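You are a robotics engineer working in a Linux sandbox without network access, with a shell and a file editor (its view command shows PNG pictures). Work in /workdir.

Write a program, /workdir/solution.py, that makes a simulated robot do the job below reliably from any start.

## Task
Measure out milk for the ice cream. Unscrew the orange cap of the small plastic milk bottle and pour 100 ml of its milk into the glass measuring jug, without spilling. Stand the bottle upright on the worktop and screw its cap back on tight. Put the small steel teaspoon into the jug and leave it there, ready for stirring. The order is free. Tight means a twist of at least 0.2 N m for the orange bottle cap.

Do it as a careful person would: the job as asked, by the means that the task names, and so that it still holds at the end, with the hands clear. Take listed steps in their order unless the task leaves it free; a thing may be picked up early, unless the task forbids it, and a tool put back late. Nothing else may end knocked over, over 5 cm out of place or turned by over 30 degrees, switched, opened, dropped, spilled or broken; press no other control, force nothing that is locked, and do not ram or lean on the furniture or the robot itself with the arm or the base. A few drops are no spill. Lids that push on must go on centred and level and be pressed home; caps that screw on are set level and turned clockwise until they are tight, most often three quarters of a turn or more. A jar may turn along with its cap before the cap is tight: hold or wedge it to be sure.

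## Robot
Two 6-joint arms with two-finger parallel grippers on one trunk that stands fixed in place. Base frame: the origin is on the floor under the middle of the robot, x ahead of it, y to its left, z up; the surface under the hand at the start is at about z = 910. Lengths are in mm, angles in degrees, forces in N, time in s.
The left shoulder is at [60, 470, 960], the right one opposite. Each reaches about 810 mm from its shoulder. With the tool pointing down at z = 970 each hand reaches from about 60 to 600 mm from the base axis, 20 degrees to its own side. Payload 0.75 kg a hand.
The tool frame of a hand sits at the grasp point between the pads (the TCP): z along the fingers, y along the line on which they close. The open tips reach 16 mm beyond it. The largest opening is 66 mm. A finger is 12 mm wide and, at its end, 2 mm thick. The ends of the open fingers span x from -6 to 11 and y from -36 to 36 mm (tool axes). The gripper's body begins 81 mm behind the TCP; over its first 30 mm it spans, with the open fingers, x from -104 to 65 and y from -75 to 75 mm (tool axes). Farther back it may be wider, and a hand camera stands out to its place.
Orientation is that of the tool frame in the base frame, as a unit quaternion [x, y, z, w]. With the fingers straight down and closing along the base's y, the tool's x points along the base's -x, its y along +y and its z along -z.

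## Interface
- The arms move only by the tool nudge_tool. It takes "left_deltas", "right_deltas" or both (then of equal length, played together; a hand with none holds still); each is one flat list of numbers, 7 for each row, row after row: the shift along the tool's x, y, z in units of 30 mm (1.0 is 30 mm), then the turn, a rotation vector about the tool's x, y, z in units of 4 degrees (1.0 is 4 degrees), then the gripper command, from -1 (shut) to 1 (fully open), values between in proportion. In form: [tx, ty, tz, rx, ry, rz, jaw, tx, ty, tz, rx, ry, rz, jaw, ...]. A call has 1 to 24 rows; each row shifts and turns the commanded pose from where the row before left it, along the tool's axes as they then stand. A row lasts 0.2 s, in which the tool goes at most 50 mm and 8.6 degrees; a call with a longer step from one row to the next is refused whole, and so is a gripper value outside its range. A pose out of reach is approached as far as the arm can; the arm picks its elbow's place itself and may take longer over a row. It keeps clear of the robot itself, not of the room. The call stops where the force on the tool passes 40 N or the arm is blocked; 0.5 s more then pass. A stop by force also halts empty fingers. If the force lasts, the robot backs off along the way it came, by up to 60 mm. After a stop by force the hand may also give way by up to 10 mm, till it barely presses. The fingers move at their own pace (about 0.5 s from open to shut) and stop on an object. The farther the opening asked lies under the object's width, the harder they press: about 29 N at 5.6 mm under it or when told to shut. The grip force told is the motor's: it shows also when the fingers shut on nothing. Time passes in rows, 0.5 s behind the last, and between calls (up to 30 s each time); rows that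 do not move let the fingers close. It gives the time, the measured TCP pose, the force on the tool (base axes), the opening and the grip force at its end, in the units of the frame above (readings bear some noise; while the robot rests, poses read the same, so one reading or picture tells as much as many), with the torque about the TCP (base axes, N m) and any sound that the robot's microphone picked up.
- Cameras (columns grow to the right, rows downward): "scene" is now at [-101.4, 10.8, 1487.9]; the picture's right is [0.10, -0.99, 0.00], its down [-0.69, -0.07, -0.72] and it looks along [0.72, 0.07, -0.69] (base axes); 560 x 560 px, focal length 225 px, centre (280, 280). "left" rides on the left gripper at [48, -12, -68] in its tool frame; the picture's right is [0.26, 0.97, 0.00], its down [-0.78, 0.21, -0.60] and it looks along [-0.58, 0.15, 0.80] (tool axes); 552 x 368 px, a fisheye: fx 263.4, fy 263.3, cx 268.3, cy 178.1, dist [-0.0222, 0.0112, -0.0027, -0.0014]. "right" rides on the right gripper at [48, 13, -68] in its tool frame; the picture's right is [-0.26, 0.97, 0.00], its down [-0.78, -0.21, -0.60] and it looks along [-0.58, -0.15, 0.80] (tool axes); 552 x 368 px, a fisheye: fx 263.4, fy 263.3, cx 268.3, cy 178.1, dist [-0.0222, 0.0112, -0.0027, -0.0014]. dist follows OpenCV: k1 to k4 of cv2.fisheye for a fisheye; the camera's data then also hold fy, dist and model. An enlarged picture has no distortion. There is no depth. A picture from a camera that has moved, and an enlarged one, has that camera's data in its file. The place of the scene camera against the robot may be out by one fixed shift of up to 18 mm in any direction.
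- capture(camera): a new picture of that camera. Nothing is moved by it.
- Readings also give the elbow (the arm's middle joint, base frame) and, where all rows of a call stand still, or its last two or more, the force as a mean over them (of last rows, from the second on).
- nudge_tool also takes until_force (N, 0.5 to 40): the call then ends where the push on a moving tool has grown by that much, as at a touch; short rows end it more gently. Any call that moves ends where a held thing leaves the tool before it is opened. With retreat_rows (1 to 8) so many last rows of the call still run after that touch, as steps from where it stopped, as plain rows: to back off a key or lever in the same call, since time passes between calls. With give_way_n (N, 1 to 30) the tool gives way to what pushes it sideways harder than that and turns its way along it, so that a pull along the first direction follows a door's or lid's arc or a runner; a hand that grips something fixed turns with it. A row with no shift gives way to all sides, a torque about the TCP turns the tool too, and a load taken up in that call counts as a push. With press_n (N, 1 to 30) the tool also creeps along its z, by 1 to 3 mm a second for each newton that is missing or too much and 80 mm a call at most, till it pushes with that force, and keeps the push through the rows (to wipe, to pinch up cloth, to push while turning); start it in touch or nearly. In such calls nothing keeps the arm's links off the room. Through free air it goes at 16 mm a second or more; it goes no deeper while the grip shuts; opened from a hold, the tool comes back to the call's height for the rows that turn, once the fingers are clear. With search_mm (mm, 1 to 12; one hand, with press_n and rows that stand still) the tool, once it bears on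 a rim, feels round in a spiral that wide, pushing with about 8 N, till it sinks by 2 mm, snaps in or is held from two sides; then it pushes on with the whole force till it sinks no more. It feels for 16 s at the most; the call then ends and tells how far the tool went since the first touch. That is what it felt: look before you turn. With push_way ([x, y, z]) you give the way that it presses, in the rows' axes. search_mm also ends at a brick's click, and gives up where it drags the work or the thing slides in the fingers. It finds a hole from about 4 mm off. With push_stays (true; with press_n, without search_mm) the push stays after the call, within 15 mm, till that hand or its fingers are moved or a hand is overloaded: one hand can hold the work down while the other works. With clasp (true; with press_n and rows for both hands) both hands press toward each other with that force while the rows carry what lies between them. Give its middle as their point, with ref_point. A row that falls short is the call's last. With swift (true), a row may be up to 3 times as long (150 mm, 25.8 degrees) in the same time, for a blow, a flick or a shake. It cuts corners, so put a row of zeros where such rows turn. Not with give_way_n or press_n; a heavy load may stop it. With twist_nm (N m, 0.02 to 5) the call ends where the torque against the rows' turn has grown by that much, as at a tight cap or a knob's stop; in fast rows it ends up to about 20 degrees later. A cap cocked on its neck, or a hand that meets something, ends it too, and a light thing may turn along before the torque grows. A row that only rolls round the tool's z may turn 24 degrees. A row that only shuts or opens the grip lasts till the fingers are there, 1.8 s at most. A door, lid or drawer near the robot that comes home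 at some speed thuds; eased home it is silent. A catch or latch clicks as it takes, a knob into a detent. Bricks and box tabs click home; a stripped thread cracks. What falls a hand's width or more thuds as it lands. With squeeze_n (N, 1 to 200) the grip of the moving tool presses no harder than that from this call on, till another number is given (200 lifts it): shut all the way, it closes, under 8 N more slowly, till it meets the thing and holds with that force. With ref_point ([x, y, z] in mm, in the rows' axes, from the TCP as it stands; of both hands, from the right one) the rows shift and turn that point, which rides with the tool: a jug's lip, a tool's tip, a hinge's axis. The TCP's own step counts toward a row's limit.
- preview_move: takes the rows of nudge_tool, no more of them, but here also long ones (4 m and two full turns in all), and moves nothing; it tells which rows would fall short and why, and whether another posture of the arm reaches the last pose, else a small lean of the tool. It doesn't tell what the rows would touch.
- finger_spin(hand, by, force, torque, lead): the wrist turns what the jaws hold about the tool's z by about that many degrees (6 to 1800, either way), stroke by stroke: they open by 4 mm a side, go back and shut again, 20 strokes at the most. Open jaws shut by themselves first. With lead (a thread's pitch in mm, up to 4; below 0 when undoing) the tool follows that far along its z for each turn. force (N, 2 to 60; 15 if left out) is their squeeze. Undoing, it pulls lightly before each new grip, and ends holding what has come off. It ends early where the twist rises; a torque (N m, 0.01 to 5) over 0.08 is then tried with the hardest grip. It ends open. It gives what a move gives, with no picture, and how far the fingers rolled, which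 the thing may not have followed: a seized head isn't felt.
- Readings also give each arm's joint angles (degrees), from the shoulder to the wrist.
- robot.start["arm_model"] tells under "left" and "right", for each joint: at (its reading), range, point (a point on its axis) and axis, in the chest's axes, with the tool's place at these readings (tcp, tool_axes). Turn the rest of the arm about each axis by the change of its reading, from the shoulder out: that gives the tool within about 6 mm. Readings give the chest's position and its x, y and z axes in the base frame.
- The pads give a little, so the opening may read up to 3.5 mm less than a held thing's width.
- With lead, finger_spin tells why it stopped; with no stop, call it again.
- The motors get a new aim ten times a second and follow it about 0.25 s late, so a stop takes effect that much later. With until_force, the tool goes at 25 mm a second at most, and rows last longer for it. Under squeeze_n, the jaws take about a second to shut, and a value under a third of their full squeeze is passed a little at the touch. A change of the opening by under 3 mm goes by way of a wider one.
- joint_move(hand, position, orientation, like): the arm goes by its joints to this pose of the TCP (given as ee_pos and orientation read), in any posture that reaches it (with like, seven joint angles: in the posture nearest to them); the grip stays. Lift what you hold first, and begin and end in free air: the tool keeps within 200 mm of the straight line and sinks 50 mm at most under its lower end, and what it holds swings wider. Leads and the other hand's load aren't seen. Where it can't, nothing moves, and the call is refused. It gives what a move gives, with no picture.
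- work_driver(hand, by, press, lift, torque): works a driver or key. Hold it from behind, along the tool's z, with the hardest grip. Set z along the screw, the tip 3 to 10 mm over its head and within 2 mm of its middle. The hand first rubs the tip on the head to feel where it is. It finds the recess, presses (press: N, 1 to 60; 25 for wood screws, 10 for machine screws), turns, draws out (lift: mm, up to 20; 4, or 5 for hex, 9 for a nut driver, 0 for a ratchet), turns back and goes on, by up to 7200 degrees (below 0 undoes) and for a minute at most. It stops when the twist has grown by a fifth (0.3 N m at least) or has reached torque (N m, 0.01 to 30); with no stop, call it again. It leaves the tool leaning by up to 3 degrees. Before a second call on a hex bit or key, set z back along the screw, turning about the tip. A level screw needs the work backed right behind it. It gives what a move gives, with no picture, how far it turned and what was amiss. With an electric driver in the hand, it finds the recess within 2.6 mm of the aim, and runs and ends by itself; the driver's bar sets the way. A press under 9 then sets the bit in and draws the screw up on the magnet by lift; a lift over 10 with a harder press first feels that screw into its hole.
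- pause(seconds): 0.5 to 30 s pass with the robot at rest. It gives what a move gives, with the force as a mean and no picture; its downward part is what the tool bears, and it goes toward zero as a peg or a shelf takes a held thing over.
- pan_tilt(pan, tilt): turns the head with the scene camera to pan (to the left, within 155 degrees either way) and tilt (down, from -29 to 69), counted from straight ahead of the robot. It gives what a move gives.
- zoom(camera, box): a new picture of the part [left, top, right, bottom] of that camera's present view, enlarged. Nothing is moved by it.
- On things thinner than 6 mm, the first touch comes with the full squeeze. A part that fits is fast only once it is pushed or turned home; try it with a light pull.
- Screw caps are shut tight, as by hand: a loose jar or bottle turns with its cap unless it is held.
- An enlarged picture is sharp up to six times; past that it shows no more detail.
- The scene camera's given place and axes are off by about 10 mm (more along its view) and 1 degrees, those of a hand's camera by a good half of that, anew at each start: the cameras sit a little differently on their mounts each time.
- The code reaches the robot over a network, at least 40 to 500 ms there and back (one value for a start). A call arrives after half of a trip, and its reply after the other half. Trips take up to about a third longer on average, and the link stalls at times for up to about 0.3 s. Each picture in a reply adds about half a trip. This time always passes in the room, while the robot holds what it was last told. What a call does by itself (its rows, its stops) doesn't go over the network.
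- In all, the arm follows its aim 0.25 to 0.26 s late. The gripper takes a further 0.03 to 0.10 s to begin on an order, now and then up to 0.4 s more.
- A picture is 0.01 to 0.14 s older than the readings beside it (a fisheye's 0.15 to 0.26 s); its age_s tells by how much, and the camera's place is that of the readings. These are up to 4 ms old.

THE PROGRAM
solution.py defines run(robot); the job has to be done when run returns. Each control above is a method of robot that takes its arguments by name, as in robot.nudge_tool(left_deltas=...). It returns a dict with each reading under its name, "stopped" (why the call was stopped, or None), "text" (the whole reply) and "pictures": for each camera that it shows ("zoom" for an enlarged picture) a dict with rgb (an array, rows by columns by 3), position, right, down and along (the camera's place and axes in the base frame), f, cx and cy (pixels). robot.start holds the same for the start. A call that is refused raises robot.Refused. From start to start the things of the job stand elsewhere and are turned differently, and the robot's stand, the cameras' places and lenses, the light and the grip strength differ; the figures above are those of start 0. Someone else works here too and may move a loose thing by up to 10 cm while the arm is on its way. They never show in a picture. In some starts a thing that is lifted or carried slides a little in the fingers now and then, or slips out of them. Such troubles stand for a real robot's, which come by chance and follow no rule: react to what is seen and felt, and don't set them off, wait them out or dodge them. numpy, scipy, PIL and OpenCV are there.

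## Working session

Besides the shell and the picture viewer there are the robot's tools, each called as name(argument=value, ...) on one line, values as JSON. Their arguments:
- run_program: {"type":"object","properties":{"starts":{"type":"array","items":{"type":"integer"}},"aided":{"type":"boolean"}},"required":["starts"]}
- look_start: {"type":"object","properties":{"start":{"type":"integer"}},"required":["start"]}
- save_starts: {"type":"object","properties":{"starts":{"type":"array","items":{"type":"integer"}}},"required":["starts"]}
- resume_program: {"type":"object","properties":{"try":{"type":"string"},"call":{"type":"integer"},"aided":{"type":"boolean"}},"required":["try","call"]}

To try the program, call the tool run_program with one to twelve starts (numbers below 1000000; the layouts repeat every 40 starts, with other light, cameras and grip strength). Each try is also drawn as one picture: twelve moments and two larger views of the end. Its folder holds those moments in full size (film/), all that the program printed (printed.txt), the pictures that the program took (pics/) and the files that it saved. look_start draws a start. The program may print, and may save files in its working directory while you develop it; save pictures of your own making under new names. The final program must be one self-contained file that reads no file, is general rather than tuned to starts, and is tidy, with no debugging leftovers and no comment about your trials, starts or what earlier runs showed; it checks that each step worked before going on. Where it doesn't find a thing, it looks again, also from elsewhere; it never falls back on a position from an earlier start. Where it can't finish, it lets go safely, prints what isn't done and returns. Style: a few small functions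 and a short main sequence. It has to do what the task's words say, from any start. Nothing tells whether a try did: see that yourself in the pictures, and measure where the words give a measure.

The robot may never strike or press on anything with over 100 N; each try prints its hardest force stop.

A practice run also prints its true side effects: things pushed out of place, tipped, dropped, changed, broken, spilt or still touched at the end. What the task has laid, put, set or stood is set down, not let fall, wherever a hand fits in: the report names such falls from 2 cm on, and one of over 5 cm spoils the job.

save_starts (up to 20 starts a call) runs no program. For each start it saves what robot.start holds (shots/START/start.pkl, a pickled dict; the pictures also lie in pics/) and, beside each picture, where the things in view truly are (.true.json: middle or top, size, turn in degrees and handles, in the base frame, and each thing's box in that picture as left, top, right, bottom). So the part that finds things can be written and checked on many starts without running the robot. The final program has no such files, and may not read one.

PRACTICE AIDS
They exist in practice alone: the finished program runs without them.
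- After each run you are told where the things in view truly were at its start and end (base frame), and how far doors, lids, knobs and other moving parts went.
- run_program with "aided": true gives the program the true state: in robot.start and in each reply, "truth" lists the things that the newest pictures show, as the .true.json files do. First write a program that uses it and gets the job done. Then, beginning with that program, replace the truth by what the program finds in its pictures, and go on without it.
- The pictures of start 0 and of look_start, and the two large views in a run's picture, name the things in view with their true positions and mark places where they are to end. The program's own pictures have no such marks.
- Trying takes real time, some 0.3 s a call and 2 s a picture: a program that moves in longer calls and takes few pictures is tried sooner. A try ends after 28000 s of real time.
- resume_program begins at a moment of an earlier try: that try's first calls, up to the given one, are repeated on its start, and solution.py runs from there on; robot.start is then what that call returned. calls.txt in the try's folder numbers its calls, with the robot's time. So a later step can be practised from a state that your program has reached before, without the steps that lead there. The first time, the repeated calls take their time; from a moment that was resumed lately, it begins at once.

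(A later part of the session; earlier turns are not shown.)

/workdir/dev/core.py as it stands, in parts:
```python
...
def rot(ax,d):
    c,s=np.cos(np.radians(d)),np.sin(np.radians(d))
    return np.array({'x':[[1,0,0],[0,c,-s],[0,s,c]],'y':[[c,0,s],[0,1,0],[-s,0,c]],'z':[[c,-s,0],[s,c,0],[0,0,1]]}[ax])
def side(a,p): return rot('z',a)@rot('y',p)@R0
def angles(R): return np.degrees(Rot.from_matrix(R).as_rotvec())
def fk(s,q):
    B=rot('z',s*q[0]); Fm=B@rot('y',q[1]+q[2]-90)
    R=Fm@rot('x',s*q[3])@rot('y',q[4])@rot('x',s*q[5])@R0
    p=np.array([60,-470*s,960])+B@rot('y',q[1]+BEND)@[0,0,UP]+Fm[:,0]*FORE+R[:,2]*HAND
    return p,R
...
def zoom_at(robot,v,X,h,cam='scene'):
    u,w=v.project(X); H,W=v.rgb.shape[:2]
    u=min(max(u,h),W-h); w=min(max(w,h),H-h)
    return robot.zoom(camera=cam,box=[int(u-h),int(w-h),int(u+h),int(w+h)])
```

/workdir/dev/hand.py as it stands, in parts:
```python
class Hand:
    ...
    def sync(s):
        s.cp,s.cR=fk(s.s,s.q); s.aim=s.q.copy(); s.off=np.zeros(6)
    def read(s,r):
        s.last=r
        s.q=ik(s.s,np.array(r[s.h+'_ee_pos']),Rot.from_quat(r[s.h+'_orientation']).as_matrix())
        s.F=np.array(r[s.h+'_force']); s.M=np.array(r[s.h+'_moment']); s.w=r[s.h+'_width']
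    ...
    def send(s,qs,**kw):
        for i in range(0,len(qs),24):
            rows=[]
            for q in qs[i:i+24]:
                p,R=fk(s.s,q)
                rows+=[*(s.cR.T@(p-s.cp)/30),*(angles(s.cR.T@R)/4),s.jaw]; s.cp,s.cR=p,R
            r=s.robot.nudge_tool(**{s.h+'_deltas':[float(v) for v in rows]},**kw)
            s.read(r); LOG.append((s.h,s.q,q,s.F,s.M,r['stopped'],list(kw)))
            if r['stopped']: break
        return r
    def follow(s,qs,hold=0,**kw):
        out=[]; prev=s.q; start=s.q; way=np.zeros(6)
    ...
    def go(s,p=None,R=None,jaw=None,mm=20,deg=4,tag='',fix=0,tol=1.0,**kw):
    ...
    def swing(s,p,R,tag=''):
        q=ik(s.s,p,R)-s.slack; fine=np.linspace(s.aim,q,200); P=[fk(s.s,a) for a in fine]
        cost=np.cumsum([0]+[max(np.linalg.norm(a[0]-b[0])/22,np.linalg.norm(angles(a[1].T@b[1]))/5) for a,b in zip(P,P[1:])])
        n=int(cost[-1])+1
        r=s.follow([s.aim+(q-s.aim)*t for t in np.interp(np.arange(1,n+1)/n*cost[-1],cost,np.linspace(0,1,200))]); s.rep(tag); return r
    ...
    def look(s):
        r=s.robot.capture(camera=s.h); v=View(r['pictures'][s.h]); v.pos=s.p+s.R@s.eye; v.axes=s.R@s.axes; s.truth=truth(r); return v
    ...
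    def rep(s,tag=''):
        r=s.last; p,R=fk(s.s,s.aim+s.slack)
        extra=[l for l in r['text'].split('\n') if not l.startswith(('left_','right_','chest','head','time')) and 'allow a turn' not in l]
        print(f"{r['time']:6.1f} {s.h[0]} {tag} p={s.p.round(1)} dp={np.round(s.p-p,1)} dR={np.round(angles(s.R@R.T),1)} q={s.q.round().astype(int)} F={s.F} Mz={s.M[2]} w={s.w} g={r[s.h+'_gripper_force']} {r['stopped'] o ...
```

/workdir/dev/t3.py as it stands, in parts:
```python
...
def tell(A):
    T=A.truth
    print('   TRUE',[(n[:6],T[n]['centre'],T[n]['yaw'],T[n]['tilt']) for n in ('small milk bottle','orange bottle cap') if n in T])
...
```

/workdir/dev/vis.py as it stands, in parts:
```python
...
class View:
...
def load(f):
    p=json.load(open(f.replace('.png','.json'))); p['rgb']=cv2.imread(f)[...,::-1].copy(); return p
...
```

```bash
cd /workdir; cat > dev/mk.sh <<'E'
#!/bin/bash
# mk.sh test.py [state.pkl]
cd /workdir
cat dev/core.py dev/vis.py dev/hand.py > solution.py
if [ -n "$2" ]; then echo "import base64; STATE=pickle.loads(base64.b64decode('$(base64 -w0 $2)'))" >> solution.py; fi
cat dev/common.py $1 >> solution.py
E
chmod +x dev/mk.sh
sed -n 1,22p dev/t3.py > dev/common.py
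cat >> dev/common.py <<'E'
def restore(robot):
    out=[]
    for h in ('right','left'):
        A=Hand.__new__(Hand); A.__dict__.update(STATE[h]); A.robot=robot; out.append(A)
    return out
def mark(name,*hands):
    pickle.dump({h.h:{k:({a:b for a,b in v.items() if a!='pictures'} if k=='last' else v) for k,v in h.__dict__.items() if k not in('robot',)} for h in hands},open(name+'.pkl','wb'))
    print('MARK',name,max(h.last['time'] for h in hands))
E
cat dev/common.py | head -30
python - <<'E'
import pickle,sys
exec(open('dev/core.py').read())
S=pickle.load(open('runs/011_start0/state.pkl','rb')); L=pickle.load(open('runs/011_start0/log.pkl','rb'))
h,q,c,*_=L[-1]
S['left'].update(q=q,aim=q.copy(),off=c-q); S['left']['cp'],S['left']['cR']=fk(-1,c)
for k in S: S[k]['last'].pop('pictures',None)
pickle.dump(S,open('dev/s011.pkl','wb')); print(c-q)
E
cat > dev/t4.py <<'E'
def run2(robot):
    R,L=restore(robot); R.read(robot.start); L.read(robot.start)
    p0=L.p
    for k in range(4):
        r=L.go(p0+[0,0,4*k+4],tag='lift',mm=2); R.read(r); R.rep(); L.look(); tell(L)
    mark('m1',R,L)
E
dev/mk.sh dev/t4.py dev/s011.pkl
```

```text
N=[0]
def see(A,near,new=False,**kw):
    v=A.look(); D=[]
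    dr=[]; x0=np.r_[near,0,0]; x,sc=fit(v,bottle_model(v),x0,[10,10,10,4,4],(12,6,3,2),draw=dr)
    if sc<.7:
        x2,sc2=find_bottle(v,near,draw=D)
        if sc2>sc: x,sc,dr=x2,sc2,D
    N[0]+=1; save(f'fit{N[0]:02d}.png',picture(dr[0],1)); print('   saw',x,round(sc,2))
    return A.learn(x,new,**kw)
def run(robot):
  try: run2(robot)
  finally: pickle.dump(LOG,open('log.pkl','wb'))

H=175-68
def take(R,C,M,ds=(170,100,60,40)):
    for d in ds:
        R.go(C-[0,0,H]-M[:,2]*d,M,tag=f'd{d}',fix=3 if d<70 else 0); C=see(R,C,d==ds[0])
    R.go(C-[0,0,H]-M[:,2]*32,M,tag='d32',fix=3)
    R.go(C-[0,0,H]+M[:,2]*2,M,tag='in',mm=8)
    R.grip(-1); return C
def tell(A):
    T=A.truth
def restore(robot):
    out=[]
    for h in ('right','left'):
        A=Hand.__new__(Hand); A.__dict__.update(STATE[h]); A.robot=robot; out.append(A)
    return out
def mark(name,*hands):
    pickle.dump({h.h:{k:({a:b for a,b in v.items() if a!='pictures'} if k=='last' else v) for k,v in h.__dict__.items() if k not in('robot',)} for h in hands},open(name+'.pkl','wb'))
    print('MARK',name,max(h.last['time'] for h in hands))
[-0.07  0.69  1.38  1.27 -0.8   0.31]
```

resume_program(try="011_start0", call=84, aided=true)

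```text
start 0: the program ran to its end; ended at 119 s after 8 calls; force stops 0; side effects: small milk is still touched; small milk/cap is still touched; picture: runs/012_start0/film.png
truly, at the start (base frame, mm): small milk bottle middle [647.0, -234.0, 1000.0], turned -5.0 degrees; glass measuring jug middle [625.0, 109.0, 968.0], turned -84.0 degrees; quartz worktop top [630.0, -40.0, 910.0], turned -90.0 degrees; teaspoon middle [464.0, 175.0, 917.0], turned -118.0 degrees; steel pot middle [661.0, 466.0, 1000.0], turned -64.0 degrees; orange bottle cap middle [647.0, -234.0, 1085.0], turned -5.0 degrees; top left drawer unit drawer middle [472.0, 622.0, 779.0], slid to 0.0 (shut 0.0, open 475.0)
truly, at the end (base frame, mm): small milk bottle middle [357.0, 118.0, 1000.0], turned 33.0 degrees; glass measuring jug middle [625.0, 109.0, 968.0], turned -84.0 degrees; quartz worktop top [630.0, -40.0, 910.0], turned -90.0 degrees; teaspoon middle [464.0, 175.0, 917.0], turned -118.0 degrees; orange bottle cap middle [357.0, 117.0, 1104.0], turned -36.0 degrees; short whisk middle [720.0, 328.0, 937.0], turned 2.0 degrees; latex finger cot middle [766.0, 1.0, 916.0], turned -28.0 degrees
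truly, parts that move: top left drawer unit drawer slides from 0 (shut) to 475 (open) mm: 0 at the start, 0 to 0 on the way, 0 at the end
 114.6 l lift p=[ 362.5  116.6 1101.8] dp=[-0.4  0.9  1.9] dR=[0.1 0.1 0.1] q=[ 50  24  48  -2 108 147] F=[-13.4  17.3 -13.6] Mz=-0.05 w=38.8 g=28.7  
 114.6 r  p=[381.  112.7 974.5] dp=[-0.1  2.2 -2.8] dR=[-0.6 -0.   0.4] q=[  71   37   82 -112   36  125] F=[-1.7 -2.4  3.7] Mz=-0.04 w=58.7 g=28.6  
 116.0 l lift p=[ 362.6  116.1 1104. ] dp=[-0.3  0.3  0.1] dR=[0.1 0.1 0.1] q=[ 50  25  47  -2 109 147] F=[-14.5  18.4 -14.5] Mz=-0.05 w=38.8 g=28.5  
 116.0 r  p=[381.  112.7 974.5] dp=[-0.1  2.2 -2.8] dR=[-0.6 -0.   0.4] q=[  71   37   82 -112   36  125] F=[-1.6 -2.1  3.2] Mz=0.01 w=58.7 g=29.5  
 117.3 l lift p=[ 362.3  116.1 1108.3] dp=[-0.6  0.4  0.4] dR=[0.1 0.1 0.2] q=[ 50  25  46  -2 110 147] F=[-14.8  17.8 -13.7] Mz=-0.07 w=38.8 g=28.6  
 117.3 r  p=[381.  112.7 974.5] dp=[-0.1  2.2 -2.8] dR=[-0.6 -0.   0.4] q=[  71   37   82 -112   36  125] F=[-1.4 -2.1  2.7] Mz=0.01 w=58.7 g=29.3  
 118.7 l lift p=[ 362.7  116.  1111.7] dp=[-0.3  0.2 -0.2] dR=[0.3 0.1 0. ] q=[ 50  26  44  -2 111 147] F=[-15.1  19.3 -14.8] Mz=-0.01 w=38.8 g=29.0  
 118.7 r  p=[381.  112.7 974.5] dp=[-0.1  2.2 -2.8] dR=[-0.6 -0.   0.4] q=[  71   37   82 -112   36  125] F=[-1.7 -1.7  2.7] Mz=0.01 w=58.7 g=29.4  
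MARK m1 118.7
```

```bash
cd /workdir; cat > dev/t5.py <<'E'
def run2(robot):
    R,L=restore(robot); R.read(robot.start); L.read(robot.start)
    L.go(L.p+[0,0,40],tag='up'); mark('m2',R,L)
    L.swing(np.array([430,290,1050]),side(-45,80),'view')
    sc=View(robot.capture(camera='scene')['pictures']['scene'])
    J=np.array([627.5,85,960.]); JR=J+[24,-5,0]
    def shots(tag):
        zoom_at(robot,sc,J,47); v=L.look(); zoom_at(robot,v,J-[0,0,30],70,'left'); R.look(); print('PIC',tag)
    zoom_at(robot,sc,np.array([357,118,1000.]),47)
    shots('before')
    R.go(R.p+[0,0,60],tag='lift')
    M=side(0,12); lip=M.T@np.array([0,19,112.])
    def pose(th):
        A=rot('x',-th)@M
        tip=np.array([JR[0],JR[1]-35-max(0,55-th)*1.2,1026+50+max(0,55-th)*.8])
        return tip-A@lip,A
    R.go(*pose(0),tag='at',fix=1)
    for th in (20,40,55): R.go(*pose(th),tag=f'th{th}',fix=1)
    mark('m3',R,L)
    for th in (60,64,68,71,74,77):
        R.go(*pose(th),tag=f'th{th}',deg=1); r=robot.pause(seconds=3); print(r['text'].split('\n')[-2:]); R.look(); tell(R); zoom_at(robot,sc,J+[0,-50,50],60)
    shots('after')
    for th in (55,40,20,0): R.go(*pose(th),tag=f'th{th}')
    robot.pause(seconds=3); shots('upright'); zoom_at(robot,sc,R.p-[24,-5,-20],47)
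    mark('m4',R,L)
E
dev/mk.sh dev/t5.py runs/012_start0/m1.pkl; tail -3 runs/012_start0/calls.txt
```

```text
90 117.5 s capture
91 118.7 s nudge_tool
92 118.9 s capture
```

resume_program(try="012_start0", call=92, aided=true)

```text
start 0: the program crashed; ended at 145 s after 19 calls; force stops 2, the hardest at 40 N; side effects: small milk tipped; measuring cup was pushed out of place; small milk is still touched; small milk/cap is still touched; picture: runs/013_start0/film.png
truly, at the start (base frame, mm): small milk bottle middle [647.0, -234.0, 1000.0], turned -5.0 degrees; glass measuring jug middle [625.0, 109.0, 968.0], turned -84.0 degrees; quartz worktop top [630.0, -40.0, 910.0], turned -90.0 degrees; teaspoon middle [464.0, 175.0, 917.0], turned -118.0 degrees; steel pot middle [661.0, 466.0, 1000.0], turned -64.0 degrees; orange bottle cap middle [647.0, -234.0, 1085.0], turned -5.0 degrees; top left drawer unit drawer middle [472.0, 622.0, 779.0], slid to 0.0 (shut 0.0, open 475.0)
truly, at the end (base frame, mm): small milk bottle middle [628.0, -74.0, 992.0], turned -1.0 degrees; glass measuring jug middle [653.0, 104.0, 968.0], turned -50.0 degrees; teaspoon middle [467.0, 175.0, 917.0], turned -116.0 degrees; orange bottle cap middle [423.0, 292.0, 1044.0], turned -175.0 degrees; latex finger cot middle [766.0, 1.0, 916.0], turned -28.0 degrees; sealed sugar pouch middle [843.0, -203.0, 1033.0], turned -132.0 degrees; salep powder bag middle [922.0, -65.0, 918.0], turned -90.0 degrees; short whisk middle [720.0, 328.0, 937.0], turned 2.0 degrees; steel pot middle [661.0, 466.0, 1000.0], turned -64.0 degrees; black pot trivet middle [620.0, 550.0, 919.0], turned -90.0 degrees; black bottle cap middle [949.0, -203.0, 998.0],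 turned -156.0 degrees; vanilla extract bottle middle [949.0, -203.0, 956.0], turned -156.0 degrees; glass milk bottle middle [910.0, 250.0, 1036.0], turned -90.0 degrees; open sugar bag middle [805.0, 420.0, 979.0], turned -82.0 degrees; milk bottle cap middle [910.0, 250.0, 1158.0], turned -90.0 degrees; top left drawer unit drawer middle [472.0, 622.0, 779.0], slid to 0.0 (shut 0.0, open 475.0)
truly, parts that move: top left drawer unit drawer slides from 0 (shut) to 475 (open) mm: 0 at the start, 0 to 0 on the way, 0 at the end
[-3.9  6.3 12.3] dR=[ 0.8 -1.2  0.1] q=[ 49  57  35 -76  50  85] F=[-8.7  0.  12.2] Mz=-0.35 w=53.3 g=24.6  
 139.0 r th20 p=[ 650.5  -51.8 1024.3] dp=[-1.   1.3 19.1] dR=[ 3.6 -2.  -0.3] q=[ 48  57  36 -79  53  70] F=[-7.4 -7.6 -1.2] Mz=0.12 w=51.9 g=25.2 stopped in row 1 (right hand): the force on the tool passed its limit at 40 N (the readings are from after the stop); the commanded pose is now the measured one ['stops so far: 1, the hardest at 40 N', 'stopped in row 1 (right hand): the force on the tool passed its limit at 40 N (the readings are from after the stop); the commanded pose is now the measured one']
 141.8 r th40 p=[ 649.4  -55.  1024.4] dp=[-2.1  4.6 10. ] dR=[ 1.3 -1.1  0.1] q=[ 49  60  30 -79  58  47] F=[-6.2 -4.9  1.3] Mz=0.24 w=41.7 g=28.8  ['stops so far: 1, the hardest at 40 N']
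 144.5 r th55 p=[ 650.3  -55.7 1012.2] dp=[ -1.2   1.9 -15.1] dR=[ 4.2  0.2 -0.1] q=[ 49  64  25 -79  60  34] F=[4.3 5.  1. ] Mz=-0.01 w=41.7 g=28.3 stopped in row 1 (right hand): the force on the tool passed its limit at 40 N (the readings are from after the stop); the commanded pose is now the measured one ['stops so far: 2, the hardest at 40 N', 'stopped in row 1 (right hand): the force on the tool passed its limit at 40 N (the readings are from after the stop); the commanded pose is now the measured one']
MARK m3 144.5
Traceback (most recent call last):
  File "solution.py", line 243, in run
    try: run2(robot)
         ~~~~^^^^^^^
  File "solution.py", line 283, in run2
    R.go(*pose(th),tag=f'th{th}',deg=1); r=robot.pause(seconds=3); print(r['text'].split('\n')[-2:]); R.look(); tell(R); zoom_at(robot,sc,J+[0,-50,50],60)
    ~~~~^^^^^^^^^^^^^^^^^^^^^^^^^^^^^^^
  File "solution.py", line 201, in go
    r=s.follow([ik(s.s,p0+(p-p0)*t,Ra@turn(rv*t))-s.slack for t in np.arange(1,n+1)/n],**kw)
  File "solution.py", line 192, in follow
    r=s.send(out+out[-1:]*hold,**kw); s.aim=qs[-1]
  File "solution.py", line 183, in send
    r=s.robot.nudge_tool(**{s.h+'_deltas':[float(v) for v in rows]},**kw)
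Refused: row 1 steps farther than a row can; nothing moved
```

```bash
cd /workdir; python - <<'E'
import pickle,sys
exec(open('dev/core.py').read())
L=pickle.load(open('runs/011_start0/log.pkl','rb'))
for h,q,c,F,M,st,kw in L:
    if h=='right':
        s=1
        p,R=fk(s,q); Jm=[]
        for d in np.eye(6)*.01:
            p2,R2=fk(s,q+d); Jm.append(np.r_[(p2-p)/1000,np.radians(angles(R2@R.T))]/np.radians(.01))
        tau=np.array(Jm)@np.r_[F,M]
        print(q.round(1),(c-q).round(2),'tau',tau.round(2),(st or '')[:150],kw)
E
grep -n "down" runs/011_start0/printed.txt; cat runs/013_start0/printed.txt | head
```

```text
[ 46.   -5.3  88.1 -33.8  66.6  51. ] [-0.03  0.29 -0.45 -0.01 -0.51  0.09] tau [-1.45  0.51  3.81  0.5   2.87 -0.01]  []
[  46.1    7.3  123.3 -111.8   49.5  133.8] [-0.01  0.41  0.15  0.05  0.34  0.15] tau [ 0.19 -2.57 -2.23 -0.57  0.36  0.09]  []
[  34.5   16.1  112.7 -122.7   41.1  138.6] [-0.04  0.32 -0.58  0.17 -0.12  0.31] tau [-0.73 -2.2   1.77  0.65  1.18  0.06]  []
[  32.6   22.8  103.5 -121.3   39.7  136.7] [ 0.06  0.29 -0.72  0.79 -0.04 -0.43] tau [-1.59 -1.01  2.55  0.79  1.18 -0.02]  []
[  32.5   22.9  103.  -120.5   39.6  136. ] [ 0.15  0.18 -0.31  0.2   0.66  0.09] tau [-1.08 -1.87  2.13  0.6   0.8  -0.03]  []
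[  32.5   23.   103.  -120.8   40.1  136.2] [ 0.21 -1.79  0.49 -0.01  0.29  0.34] tau [ 1.13  2.68 -1.28 -0.42 -1.52  0.07]  []
[  32.6   22.9  103.4 -120.9   40.1  136.5] [ 0.23 -1.9   0.41  0.14 -0.33  0.08] tau [ 1.53  3.83 -0.92 -0.39 -1.4   0.03]  []
[  31.6   25.8  100.1 -122.    38.9  136.5] [-0.15  0.13 -0.7   0.33 -0.63 -0.22] tau [-0.91 -1.41  2.35  0.75  1.1   0.05]  []
[  31.4   25.9   99.8 -121.8   38.1  136.4] [-0.05 -2.18 -0.65  0.54 -0.02 -0.25] tau [ 0.38  5.07  3.56  0.61 -0.99 -0.08]  []
[  31.3   25.8   99.4 -121.2   38.8  136. ] [-0.02 -2.34 -0.26 -0.04  0.08  0.13] tau [-0.48  5.05  3.42  0.66 -1.31 -0.11]  []
[  31.3   25.5   99.8 -121.6   38.5  136.3] [-0.01 -2.16  0.33  0.07 -0.2   0.33] tau [ 1.75  4.98 -0.49 -0.46 -1.71 -0.07]  []
[  30.9   26.8   98.  -121.9   37.6  136.1] [ 0.04  0.17 -0.47  0.25  0.1  -0.12] tau [-0.74 -2.53  1.57  0.62  1.3   0.14]  []
[  30.8   26.9   97.9 -121.3   37.8  135.6] [ 0.04  0.07  0.56 -0.33  0.29  0.33] tau [ 0.39 -2.63 -2.53 -0.54  0.16  0.04]  []
[  30.8   26.9   98.4 -122.    38.   136.3] [0.08 0.02 0.27 0.33 0.1  0.14] tau [ 0.46 -2.58 -2.41 -0.53  0.17  0.03]  []
[  31.1   26.9   97.9 -121.6   37.9  135.7] [ 0.03 -2.31 -0.27 -0.28 -0.07  0.33] tau [-0.1   5.69  3.56  0.72 -1.38 -0.02]  []
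[  28.9   32.1   90.5 -121.7   35.4  134.5] [-0.04  0.1  -0.6   0.41 -0.44 -0.61] tau [-1.11 -2.36  1.59  0.67  1.34  0.14]  []
[  28.9   32.2   90.1 -120.8   35.1  133.6] [-0.03  0.02 -0.16 -0.43 -0.14  0.33] tau [-0.89 -0.95  1.77  0.46  0.98  0.01]  []
[  28.9   29.5   87.8 -112.1   32.4  123.2] [ 0.04 -3.46 -0.18 -0.68 -0.32  0.71] tau [-0.14  8.54  5.68  1.06 -1.12 -0.07]  []
[  28.8   28.3   88.1 -112.2   31.8  123.8] [ 0.06 -3.28  0.39 -0.4   0.23  0.62] tau [ 1.8   7.24  0.33 -0.04 -2.21  0.05]  []
[  70.6   33.4   80.9 -104.2   34.2  115.7] [ 0.14 -0.7  -0.7  -0.15 -0.06  0.25] tau [-1.97  0.05  3.55  0.9   1.65 -0.03]  []
[  70.6   32.9   80.6 -104.1   34.5  115.6] [ 0.1  -3.63 -0.8  -0.15  0.19  0.38] tau [-0.33  8.66  5.29  1.08 -1.43 -0.12]  []
[  70.7   33.9   81.4 -106.1   35.1  118.4] [-0.01 -0.67  0.31 -1.26  0.17  1.56] tau [ 0.48 -0.61 -0.7  -0.07 -0.15  0.09]  []
[  70.8   36.6   82.6 -113.6   37.2  126.9] [-0.05  1.42  1.02 -3.39  0.63  4.63] tau [0.14 0.26 0.03 0.01 0.22 0.1 ] stopped in row 11 (right hand): the force on the tool changed by as much as was asked; the commanded pose now lies on the row's line, as far along as  ['until_force']
[  70.7   36.5   82.7 -113.1   36.3  125.9] [ 0.04  0.08 -0.11 -0.54  0.88  1.06] tau [ 1.36  1.39 -0.52 -0.3  -0.6  -0.06]  []
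[  78.7   17.5  105.9 -112.4   44.6  131.5] [ 0.51 -0.68  0.5  -0.69  1.38  1.82] tau [ 1.81  4.13 -0.8  -0.63 -2.26 -0.12]  []
[  78.    17.1  102.7 -108.1   42.4  124.7] [-0.05  0.71 -0.18 -1.75  0.72  2.33] tau [-0.49  0.77  2.82  0.77  0.63 -0.04]  []
[  74.5   24.5   97.  -113.4   40.5  129.8] [ 0.02  1.66 -0.72 -1.39  0.93  1.96] tau [-0.85 -2.05  1.7   0.62  1.43  0.02]  []
[  74.5   26.8   96.4 -113.4   41.   129.8] [-0.03  1.52 -0.4  -1.68  0.97  2.15] tau [-1.81 -2.01  2.3   0.77  1.21 -0.01]  []
[  74.4   26.8   96.7 -114.    40.9  130.1] [ 0.05  1.47  0.33 -1.45  1.18  2.14] tau [ 0.89 -3.21 -2.74 -0.68  0.29  0.05]  []
[  74.4   26.9   96.7 -114.1   40.9  130.4] [ 0.11  1.38 -0.53 -1.32  1.27  1.91] tau [-0.23 -1.28  0.77  0.34  0.74  0.06]  []
[  73.3   29.5   92.7 -113.7   39.4  129. ] [-0.    1.71 -0.91 -1.05  0.82  1.38] tau [-1.86 -1.89  2.18  0.68  1.73 -0.07]  []
[  73.2   29.8   92.1 -113.6   39.7  128.8] [ 0.06  1.54 -0.71 -1.11  1.13  1.51] tau [-1.67 -2.27  1.87  0.65  1.18  0.01]  []
[  73.2   29.8   91.9 -113.3   39.8  129. ] [ 0.09  0.4  -0.45 -1.44  1.04  2.03] tau [-0.85  0.12  2.1   0.6   0.25 -0.02]  []
[  73.2   29.9   92.3 -114.    39.8  129.5] [ 0.09  0.23  0.27 -1.1   0.97  1.58] tau [ 1.58  0.53 -1.75 -0.57 -1.12  0.02]  []
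[  72.8   30.8   90.8 -113.4   39.3  128.8] [-0.04  1.61 -0.94 -1.18  0.5   1.27] tau [-1.47 -2.14  1.79  0.67  1.63  0.06]  []
[  72.8   31.1   90.3 -113.3   39.3  128.5] [-0.04  1.34 -0.59 -1.27  0.4   1.54] tau [-1.66 -1.52  2.28  0.66  1.6  -0.07]  []
[  70.7   36.5   82.4 -112.1   36.1  125.5] [-0.09  1.37 -0.76 -0.96  0.59  1.23] tau [-1.59 -1.78  2.34  0.69  1.71 -0.01]  []
[  70.6   36.6   82.2 -111.6   35.8  124.9] [-0.02  1.28 -0.49 -1.52  0.85  1.87] tau [-0.62 -2.5   0.68  0.24  1.34 -0.01]  []
20:  36.3 r down p=[380.1 110.3 976.8] dp=[ 0.1  0.3 23.8] dR=[ 0.5 -0.7 -0.2] q=[  71   37   83 -114   37  127] F=[-0.5  0.2 -1. ] Mz=-0.21 w=59.0 g=29.2 stopped in row 11 (right hand): the force on the tool changed by as much as was asked; the commanded pose now lies on the row's line, as far along as the tool got ["stopped in row 11 (right hand): the force on the tool changed by as much as was asked; the commanded pose now lies on the row's line, as far along as the tool got"]
 120.2 l up p=[ 362.4  115.7 1148.7] dp=[ 0.1 -0.7 -2.7] dR=[ 0.2 -0.1 -0.4] q=[ 50  35  19  -2 127 146] F=[-7.   9.8 -8.2] Mz=-0.01 w=38.8 g=28.7  
MARK m2 120.2
 127.7 l view p=[ 428.4  290.3 1052.5] dp=[-1.6  0.3  2.5] dR=[-0.4 -0.4  0.4] q=[ 25   3  89   2  80 -19] F=[15.1 -9.5  5. ] Mz=0.03 w=38.8 g=28.6  
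PIC before
 131.3 r lift p=[ 383.9  113.6 1016.2] dp=[  2.8   0.9 -18.3] dR=[-1.6  0.8 -0.3] q=[ 70  33  78 -99  34 110] F=[ 2.2  2.9 -7.5] Mz=0.31 w=57.4 g=27.9  
 136.1 r at p=[ 647.6  -33.7 1020.3] dp=[-3.9  6.3 12.3] dR=[ 0.8 -1.2  0.1] q=[ 49  57  35 -76  50  85] F=[-8.7  0.  12.2] Mz=-0.35 w=53.3 g=24.6  
 139.0 r th20 p=[ 650.5  -51.8 1024.3] dp=[-1.   1.3 19.1] dR=[ 3.6 -2.  -0.3] q=[ 48  57  36 -79  53  70] F=[-7.4 -7.6 -1.2] Mz=0.12 w=51.9 g=25.2 stopped in row 1 (right hand): the force on the tool passed its limit at 40 N (the readings are from after the stop); the commanded pose is now the measured one ['stops so far: 1, the hardest at 40 N', 'stopped in row 1 (right hand): the force on the tool passed its limit at 40 N (the readings are from after the stop); the commanded pose is now the measured one']
 141.8 r th40 p=[ 649.4  -55.  1024.4] dp=[-2.1  4.6 10. ] dR=[ 1.3 -1.1  0.1] q=[ 49  60  30 -79  58  47] F=[-6.2 -4.9  1.3] Mz=0.24 w=41.7 g=28.8  ['stops so far: 1, the hardest at 40 N']
 144.5 r th55 p=[ 650.3  -55.7 1012.2] dp=[ -1.2   1.9 -15.1] dR=[ 4.2  0.2 -0.1] q=[ 49  64  25 -79  60  34] F=[4.3 5.  1. ] Mz=-0.01 w=41.7 g=28.3 stopped in row 1 (right hand): the force on the tool passed its limit at 40 N (the readings are from after the stop); the commanded pose is now the measured one ['stops so far: 2, the hardest at 40 N', 'stopped in row 1 (right hand): the force on the tool passed its limit at 40 N (the readings are from after the stop); the commanded pose is now the measured one']
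MARK m3 144.5
```

```bash
cd /workdir; python - <<'E'
s=open('dev/hand.py').read()
s=s.replace("            if r['stopped']: break\n        return r\n    def follow","            if r['stopped']: s.sync(); break\n        return r\n    def follow")
s=s.replace("r=s.send(out+out[-1:]*hold,**kw); s.aim=qs[-1]\n        if not r['stopped']:\n","r=s.send(out+out[-1:]*hold,**kw)\n        if not r['stopped']:\n            s.aim=qs[-1]\n")
open('dev/hand.py','w').write(s)
s=open('dev/t5.py').read()
s=s.replace("""    R.go(R.p+[0,0,60],tag='lift')
""","""    print(robot.preview_move(right_deltas=[0,0,0,0,0,0,-1])['text'])
    R.go(R.p+[0,0,140],tag='lift')
""").replace("""        tip=np.array([JR[0],JR[1]-35-max(0,55-th)*1.2,1026+50+max(0,55-th)*.8])
""","""        r,z=np.array([[31,0],[31,50],[31,100],[24,150],[19,180],[48,68]]).T-[[19],[180]]; sn,cs=np.sin(np.radians(th)),np.cos(np.radians(th))
        u,w=z*sn+r*cs,z*cs-r*sn
        tip=np.array([JR[0],JR[1]-35,1026+20+np.max(-w-np.maximum(0,-u-93))])
""").replace("for th in (20,40,55):","for th in (10,20,30,40,55):").replace("(55,40,20,0)","(55,40,30,20,10,0)")
open('dev/t5.py','w').write(s)
E
dev/mk.sh dev/t5.py runs/012_start0/m1.pkl
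```

```text
(no output)
```

resume_program(try="012_start0", call=92, aided=true)

```text
start 0: the program crashed; ended at 135 s after 13 calls; force stops 0; side effects: small milk is still touched; small milk/cap is still touched; picture: runs/014_start0/film.png
truly, at the start (base frame, mm): small milk bottle middle [647.0, -234.0, 1000.0], turned -5.0 degrees; glass measuring jug middle [625.0, 109.0, 968.0], turned -84.0 degrees; quartz worktop top [630.0, -40.0, 910.0], turned -90.0 degrees; teaspoon middle [464.0, 175.0, 917.0], turned -118.0 degrees; steel pot middle [661.0, 466.0, 1000.0], turned -64.0 degrees; orange bottle cap middle [647.0, -234.0, 1085.0], turned -5.0 degrees; top left drawer unit drawer middle [472.0, 622.0, 779.0], slid to 0.0 (shut 0.0, open 475.0)
truly, at the end (base frame, mm): small milk bottle middle [523.0, 72.0, 1008.0], turned 10.0 degrees; glass measuring jug middle [625.0, 108.0, 968.0], turned -83.0 degrees; teaspoon middle [452.0, 187.0, 917.0], turned -72.0 degrees; orange bottle cap middle [424.0, 292.0, 1044.0], turned -175.0 degrees; latex finger cot middle [766.0, 1.0, 916.0], turned -28.0 degrees; short whisk middle [720.0, 328.0, 937.0], turned 2.0 degrees; steel pot middle [661.0, 466.0, 1000.0], turned -64.0 degrees; black pot trivet middle [620.0, 550.0, 919.0], turned -90.0 degrees; open sugar bag middle [805.0, 420.0, 979.0], turned -82.0 degrees; milk bottle cap middle [910.0, 250.0, 1158.0], turned -90.0 degrees; sealed sugar pouch middle [843.0, -203.0, 1033.0], turned -132.0 degrees; glass milk bottle middle [910.0, 250.0, 1036.0], turned -90.0 degrees; top left drawer unit drawer middle [472.0, 622.0, 779.0], slid to 0.0 (shut 0.0, open 475.0); salep powder bag middle [922.0, -65.0, 918.0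], turned -90.0 degrees
truly, parts that move: top left drawer unit drawer slides from 0 (shut) to 475 (open) mm: 0 at the start, 0 to 0 on the way, 0 at the end
 120.2 l up p=[ 362.1  115.5 1149.5] dp=[-0.3 -0.8 -1.8] dR=[ 0.1 -0.2 -0.3] q=[ 50  36  18  -2 127 146] F=[-3.3  6.  -3.6] Mz=-0.02 w=38.8 g=29.3  
MARK m2 120.2
 127.4 l view p=[ 428.8  289.7 1052.5] dp=[-1.2 -0.3  2.5] dR=[-0.4 -0.5  0.6] q=[ 25   3  89   2  80 -19] F=[14.3 -8.2  6. ] Mz=0.04 w=38.8 g=28.5  
PIC before
every row is in reach
 131.9 r lift p=[ 386.7  115.  1095. ] dp=[  5.7   2.1 -19.6] dR=[-2.  1. -1.] q=[ 70  30  69 -77  35  84] F=[ -0.7  -5.8 -10.7] Mz=0.37 w=30.4 g=29.0  
Traceback (most recent call last):
  File "solution.py", line 244, in run
    try: run2(robot)
         ~~~~^^^^^^^
  File "solution.py", line 283, in run2
    R.go(*pose(0),tag='at',fix=1)
    ~~~~^^^^^^^^^^^^^^^^^^^^^^^^^
  File "solution.py", line 205, in go
    r=s.follow([s.aim])
  File "solution.py", line 192, in follow
    r=s.send(out+out[-1:]*hold,**kw)
  File "solution.py", line 183, in send
    r=s.robot.nudge_tool(**{s.h+'_deltas':[float(v) for v in rows]},**kw)
Refused: row 1 steps farther than a row can; nothing moved
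```

View /workdir/runs/014_start0/film.png

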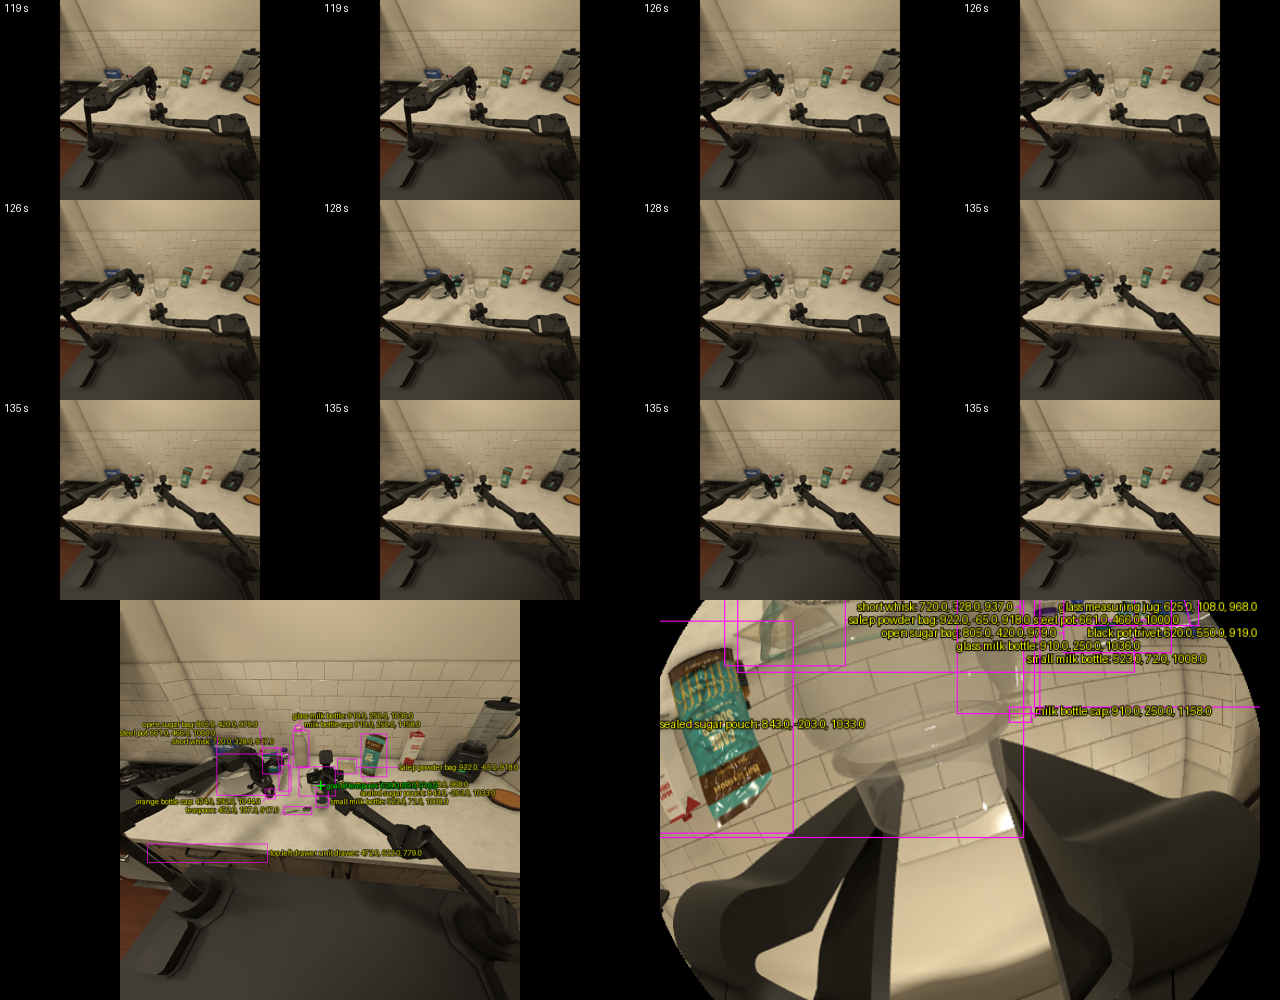

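```bash
cd /workdir; ls runs/014_start0/pics runs/014_start0/film; tail -16 runs/014_start0/calls.txt; grep -n " r " runs/011_start0/printed.txt | head -20 | cut -c1-170
```

```text
runs/014_start0/film:
00_119s.png
01_119s.png
02_126s.png
03_126s.png
04_126s.png
05_128s.png
06_128s.png
07_135s.png
08_135s.png
09_135s.png
10_135s.png
11_135s.png

runs/014_start0/pics:
114_left.json
114_left.png
119_scene.json
119_scene.png
120_zoom.json
120_zoom.png
121_zoom.json
121_zoom.png
122_left.json
122_left.png
123_zoom.json
123_zoom.png
124_right.json
124_right.png
89 117.3 s nudge_tool
90 117.5 s capture
91 118.7 s nudge_tool
92 118.8 s capture
93 120.2 s nudge_tool
94 125.7 s nudge_tool
95 127.4 s nudge_tool
96 127.6 s capture
97 127.9 s zoom
98 128.2 s zoom
99 128.4 s capture
100 128.7 s zoom
101 129.0 s capture
102 129.3 s preview_move
103 131.9 s nudge_tool
104 134.6 s nudge_tool
1:   3.8 r a p=[ 430.4 -233.  1160.5] dp=[-1.4  1.  -0.2] dR=[-0.1 -0.   0.1] q=[ 46  -5  88 -34  67  51] F=[-7.7 -8.5 -5.8] Mz=-0.13 w=65.8 g=0.0  
2:   6.5 r d170 p=[ 481.1 -235.9 1013.2] dp=[ 0.4 -1.9 -0.1] dR=[-0.1  0.  -0.1] q=[  46    7  123 -112   49  134] F=[0.8 0.4 6. ] Mz=0.21 w=65.8 g=0.0  
5:   8.6 r d100 p=[ 563.4 -257.6  996.5] dp=[-0.5  0.6 -2.3] dR=[-0.4  0.3  0.4] q=[  34   16  113 -123   41  139] F=[-12.   -5.9   2.7] Mz=-0.3 w=65.8 g=0.1  
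8:  12.9 r d60 p=[ 604.9 -247.2  989.4] dp=[ 0.3 -0.9 -1. ] dR=[-0.  -0.  -0.2] q=[  33   23  103 -121   40  137] F=[12.3  8.2 -5.9] Mz=-0.26 w=65.8 g=0.0  
11:  16.8 r d40 p=[ 622.9 -250.1  986.7] dp=[ 0.  -1.3  0.8] dR=[ 0.1  0.  -0.1] q=[  31   25  100 -122   39  136] F=[14.   8.8 -7.7] Mz=-0.14 w=65.8 g=0.1  
14:  20.7 r d32 p=[ 630.5 -247.6  984.4] dp=[0.  2.  0.1] dR=[-0.3 -0.   0.2] q=[  31   27   98 -122   38  136] F=[ 1.6  0.3 -9.3] Mz=0.08 w=65.8 g=0.1  
15:  22.4 r in p=[ 663.  -249.7  976.1] dp=[-0.7 -0.1 -1.2] dR=[ 0.  -0.2 -0. ] q=[  29   32   90 -122   35  135] F=[-13.7  -6.3   2.9] Mz=-0.33 w=65.8 g=0.2  
16:  23.9 r grip p=[ 664.  -249.4  976.6] dp=[ 0.3  0.3 -0.7] dR=[-0.1  0.  -0.1] q=[  29   32   90 -121   35  134] F=[-10.6  -5.    0.6] Mz=-0.21 w=59.0 g=28.6  
17:  25.8 r lift p=[ 663.9 -249.  1016. ] dp=[-0.1  0.4 -0.6] dR=[0.3 0.4 0.1] q=[  29   28   88 -112   32  124] F=[19.  10.2 -9.4] Mz=-0.16 w=59.0 g=28.4  
18:  32.1 r carry p=[ 380.3  109.6 1012.8] dp=[ 0.3 -0.4 -5.2] dR=[-0.6 -0.  -0. ] q=[  71   33   81 -104   34  116] F=[  2.4   2.1 -12.9] Mz=0.39 w=59.0 g=28.9  
19:  33.4 r pre p=[ 379.6  109.  1000. ] dp=[-0.4 -1.  -3. ] dR=[-0.6  0.3 -0.2] q=[  71   34   81 -106   35  118] F=[0.  1.6 1.1] Mz=-0.03 w=59.0 g=29.6  
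20:  36.3 r down p=[380.1 110.3 976.8] dp=[ 0.1  0.3 23.8] dR=[ 0.5 -0.7 -0.2] q=[  71   37   83 -114   37  127] F=[-0.5  0.2 -1. ] Mz=-0.21 w=59.0 g=29.2 stopped in row 
21:  37.8 r grip p=[378.8 110.9 974.3] dp=[-1.3  0.5 -2.5] dR=[-0.9  0.3  0.6] q=[  71   36   83 -113   36  126] F=[ 1.1  7.  -2.1] Mz=-0.23 w=66.0 g=0.1  
22:  40.9 r back p=[ 295.    42.6 1022.9] dp=[ 1.  -2.  25.7] dR=[ 2.1 -0.   0.4] q=[  79   18  106 -112   45  131] F=[ 4.1 15.  -5.3] Mz=0.38 w=66.0 g=0.1  
30:  55.6 r d100 p=[ 301.3   48.8 1037.2] dp=[-1.4  0.2 16.3] dR=[ 0.6 -0.2  0.5] q=[  78   17  103 -108   42  125] F=[-3.5 -8.7 -3. ] Mz=-0.2 w=66.0 g=0.0  
33:  60.3 r d60 p=[336.1  72.5 989. ] dp=[ 0.9 -0.5 -1.6] dR=[-0.1  0.2  0. ] q=[  74   27   97 -114   41  130] F=[-3.3 -6.6  1.6] Mz=-0.2 w=66.0 g=0.0  
36:  64.2 r d40 p=[350.3  85.  984.9] dp=[ 1.  -0.6 -1.7] dR=[ 0.  -0.  -0.1] q=[  73   30   92 -114   40  129] F=[ 2.5  9.5 -0.1] Mz=0.21 w=66.0 g=0.1  
39:  66.4 r d32 p=[355.5  90.7 984.5] dp=[0.5 0.6 0. ] dR=[ 0.  -0.1 -0.2] q=[  73   31   90 -113   39  128] F=[ -5.1 -14.7   1.4] Mz=-0.18 w=66.0 g=0.1  
40:  68.1 r in p=[380.1 111.  974. ] dp=[-1.   0.5 -3.4] dR=[-0.3  0.1  0.2] q=[  71   36   82 -112   36  125] F=[ -6.8 -16.6   1.9] Mz=-0.23 w=66.0 g=0.1  
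41:  69.5 r grip p=[380.9 111.3 973.5] dp=[-0.2  0.8 -3.8] dR=[-0.5  0.2  0.2] q=[  71   37   82 -112   36  125] F=[ -5.3 -10.7   3.3] Mz=-0.27 w=58.9 g=29.3  
```

```bash
cd /workdir; cat >> dev/common.py <<'E'
E
python - <<'E'
s=open('/workdir/dev/common.py').read()
s=s.replace("    T=A.truth\n","    T=A.truth\n    print('   TRUE',[(n[:6],T[n]['centre'],T[n]['yaw'],T[n]['tilt']) for n in ('small milk bottle','orange bottle cap','teaspoon','glass measuring jug') if n in T])\n")
open('/workdir/dev/common.py','w').write(s)
E
cat > dev/t6.py <<'E'
def run2(robot):
    R,L=restore(robot); R.read(robot.start); L.read(robot.start)
    R.look(); tell(R)
    p0=R.p
    for k in range(1,13):
        R.go(p0+[0,0,10*k],tag='lift'); R.look(); tell(R)
E
dev/mk.sh dev/t6.py runs/014_start0/m2.pkl
```

```text
(no output)
```

resume_program(try="014_start0", call=101, aided=true)

```text
start 0: the program ran to its end; ended at 144 s after 25 calls; force stops 0; side effects: small milk is still touched; small milk/cap is still touched; picture: runs/015_start0/film.png
truly, at the start (base frame, mm): small milk bottle middle [647.0, -234.0, 1000.0], turned -5.0 degrees; glass measuring jug middle [625.0, 109.0, 968.0], turned -84.0 degrees; quartz worktop top [630.0, -40.0, 910.0], turned -90.0 degrees; teaspoon middle [464.0, 175.0, 917.0], turned -118.0 degrees; steel pot middle [661.0, 466.0, 1000.0], turned -64.0 degrees; orange bottle cap middle [647.0, -234.0, 1085.0], turned -5.0 degrees; top left drawer unit drawer middle [472.0, 622.0, 779.0], slid to 0.0 (shut 0.0, open 475.0)
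truly, at the end (base frame, mm): small milk bottle middle [356.0, 118.0, 1083.0], turned 31.0 degrees; glass measuring jug middle [625.0, 109.0, 968.0], turned -84.0 degrees; quartz worktop top [630.0, -40.0, 910.0], turned -90.0 degrees; teaspoon middle [464.0, 175.0, 917.0], turned -118.0 degrees; orange bottle cap middle [423.0, 292.0, 1046.0], turned -174.0 degrees; short whisk middle [720.0, 328.0, 937.0], turned 2.0 degrees; steel pot middle [661.0, 466.0, 1000.0], turned -64.0 degrees; black pot trivet middle [620.0, 550.0, 919.0], turned -90.0 degrees; open sugar bag middle [805.0, 420.0, 979.0], turned -82.0 degrees; top left drawer unit drawer middle [472.0, 622.0, 779.0], slid to 0.0 (shut 0.0, open 475.0)
truly, parts that move: top left drawer unit drawer slides from 0 (shut) to 475 (open) mm: 0 at the start, 0 to 0 on the way, 0 at the end
[464.0, 175.0, 917.0], -118.0, 0), ('glass ', [625.0, 109.0, 968.0], -84.0, 0)]
 136.8 r lift p=[ 380.2  113.2 1034.5] dp=[-0.9  0.4  0. ] dR=[-0.1  0.1 -0. ] q=[ 71  32  78 -99  34 110] F=[  0.9   3.  -13. ] Mz=-0.18 w=59.4 g=29.3  
   TRUE [('small ', [356.0, 118.0, 1023.0], 31.0, 1), ('orange', [423.0, 292.0, 1045.0], -174.0, 12), ('teaspo', [464.0, 175.0, 917.0], -118.0, 0), ('glass ', [625.0, 109.0, 968.0], -84.0, 0)]
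 137.9 r lift p=[ 381.5  112.3 1044. ] dp=[ 0.3 -0.5 -0.5] dR=[-0.1  0.  -0. ] q=[ 71  31  78 -97  34 108] F=[ -0.6   3.4 -13.2] Mz=-0.25 w=59.4 g=28.3  
   TRUE [('small ', [357.0, 117.0, 1031.0], 31.0, 1), ('orange', [423.0, 292.0, 1045.0], -174.0, 12), ('teaspo', [464.0, 175.0, 917.0], -118.0, 0), ('glass ', [625.0, 109.0, 968.0], -84.0, 0)]
 139.2 r lift p=[ 383.   112.6 1054. ] dp=[ 1.8 -0.2 -0.5] dR=[-0.  -0.2 -0.2] q=[ 71  31  76 -95  33 105] F=[  0.    3.7 -12.5] Mz=-0.3 w=59.4 g=29.1  
   TRUE [('small ', [358.0, 118.0, 1042.0], 31.0, 1), ('orange', [423.0, 292.0, 1045.0], -174.0, 12), ('teaspo', [464.0, 175.0, 917.0], -118.0, 0), ('glass ', [625.0, 109.0, 968.0], -84.0, 0)]
 140.3 r lift p=[ 381.4  111.9 1065.3] dp=[ 0.2 -0.9  0.8] dR=[0.  0.2 0. ] q=[ 71  30  76 -92  33 102] F=[  1.7   2.5 -12.2] Mz=-0.26 w=59.4 g=29.1  
   TRUE [('small ', [357.0, 117.0, 1053.0], 31.0, 1), ('orange', [423.0, 292.0, 1045.0], -174.0, 12), ('teaspo', [464.0, 175.0, 917.0], -118.0, 0), ('glass ', [625.0, 109.0, 968.0], -84.0, 0)]
 141.5 r lift p=[ 381.5  113.2 1072.9] dp=[ 0.4  0.4 -1.6] dR=[-0.   0.2 -0.1] q=[ 71  30  74 -89  33  99] F=[  1.6   3.  -12.4] Mz=-0.28 w=59.4 g=28.4  
   TRUE [('small ', [357.0, 118.0, 1061.0], 31.0, 1), ('orange', [423.0, 292.0, 1046.0], -174.0, 12), ('teaspo', [464.0, 175.0, 917.0], -118.0, 0), ('glass ', [625.0, 109.0, 968.0], -84.0, 0)]
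 142.7 r lift p=[ 380.9  113.4 1084.1] dp=[-0.2  0.6 -0.3] dR=[-0.   0.1  0. ] q=[ 71  29  73 -87  33  95] F=[  1.9   2.5 -11.1] Mz=0.37 w=59.4 g=28.8  
   TRUE [('small ', [356.0, 118.0, 1072.0], 31.0, 1), ('orange', [423.0, 292.0, 1046.0], -174.0, 12), ('teaspo', [464.0, 175.0, 917.0], -118.0, 0), ('glass ', [625.0, 109.0, 968.0], -84.0, 0)]
 143.9 r lift p=[ 380.6  113.5 1094.1] dp=[-0.6  0.6 -0.4] dR=[ 0. -0.  0.] q=[ 71  29  72 -84  33  93] F=[  2.5   3.1 -10.8] Mz=0.39 w=59.4 g=29.1  
   TRUE [('small ', [356.0, 118.0, 1082.0], 31.0, 1), ('orange', [423.0, 292.0, 1046.0], -174.0, 12), ('teaspo', [464.0, 175.0, 917.0], -118.0, 0), ('glass ', [625.0, 109.0, 968.0], -84.0, 0)]
```

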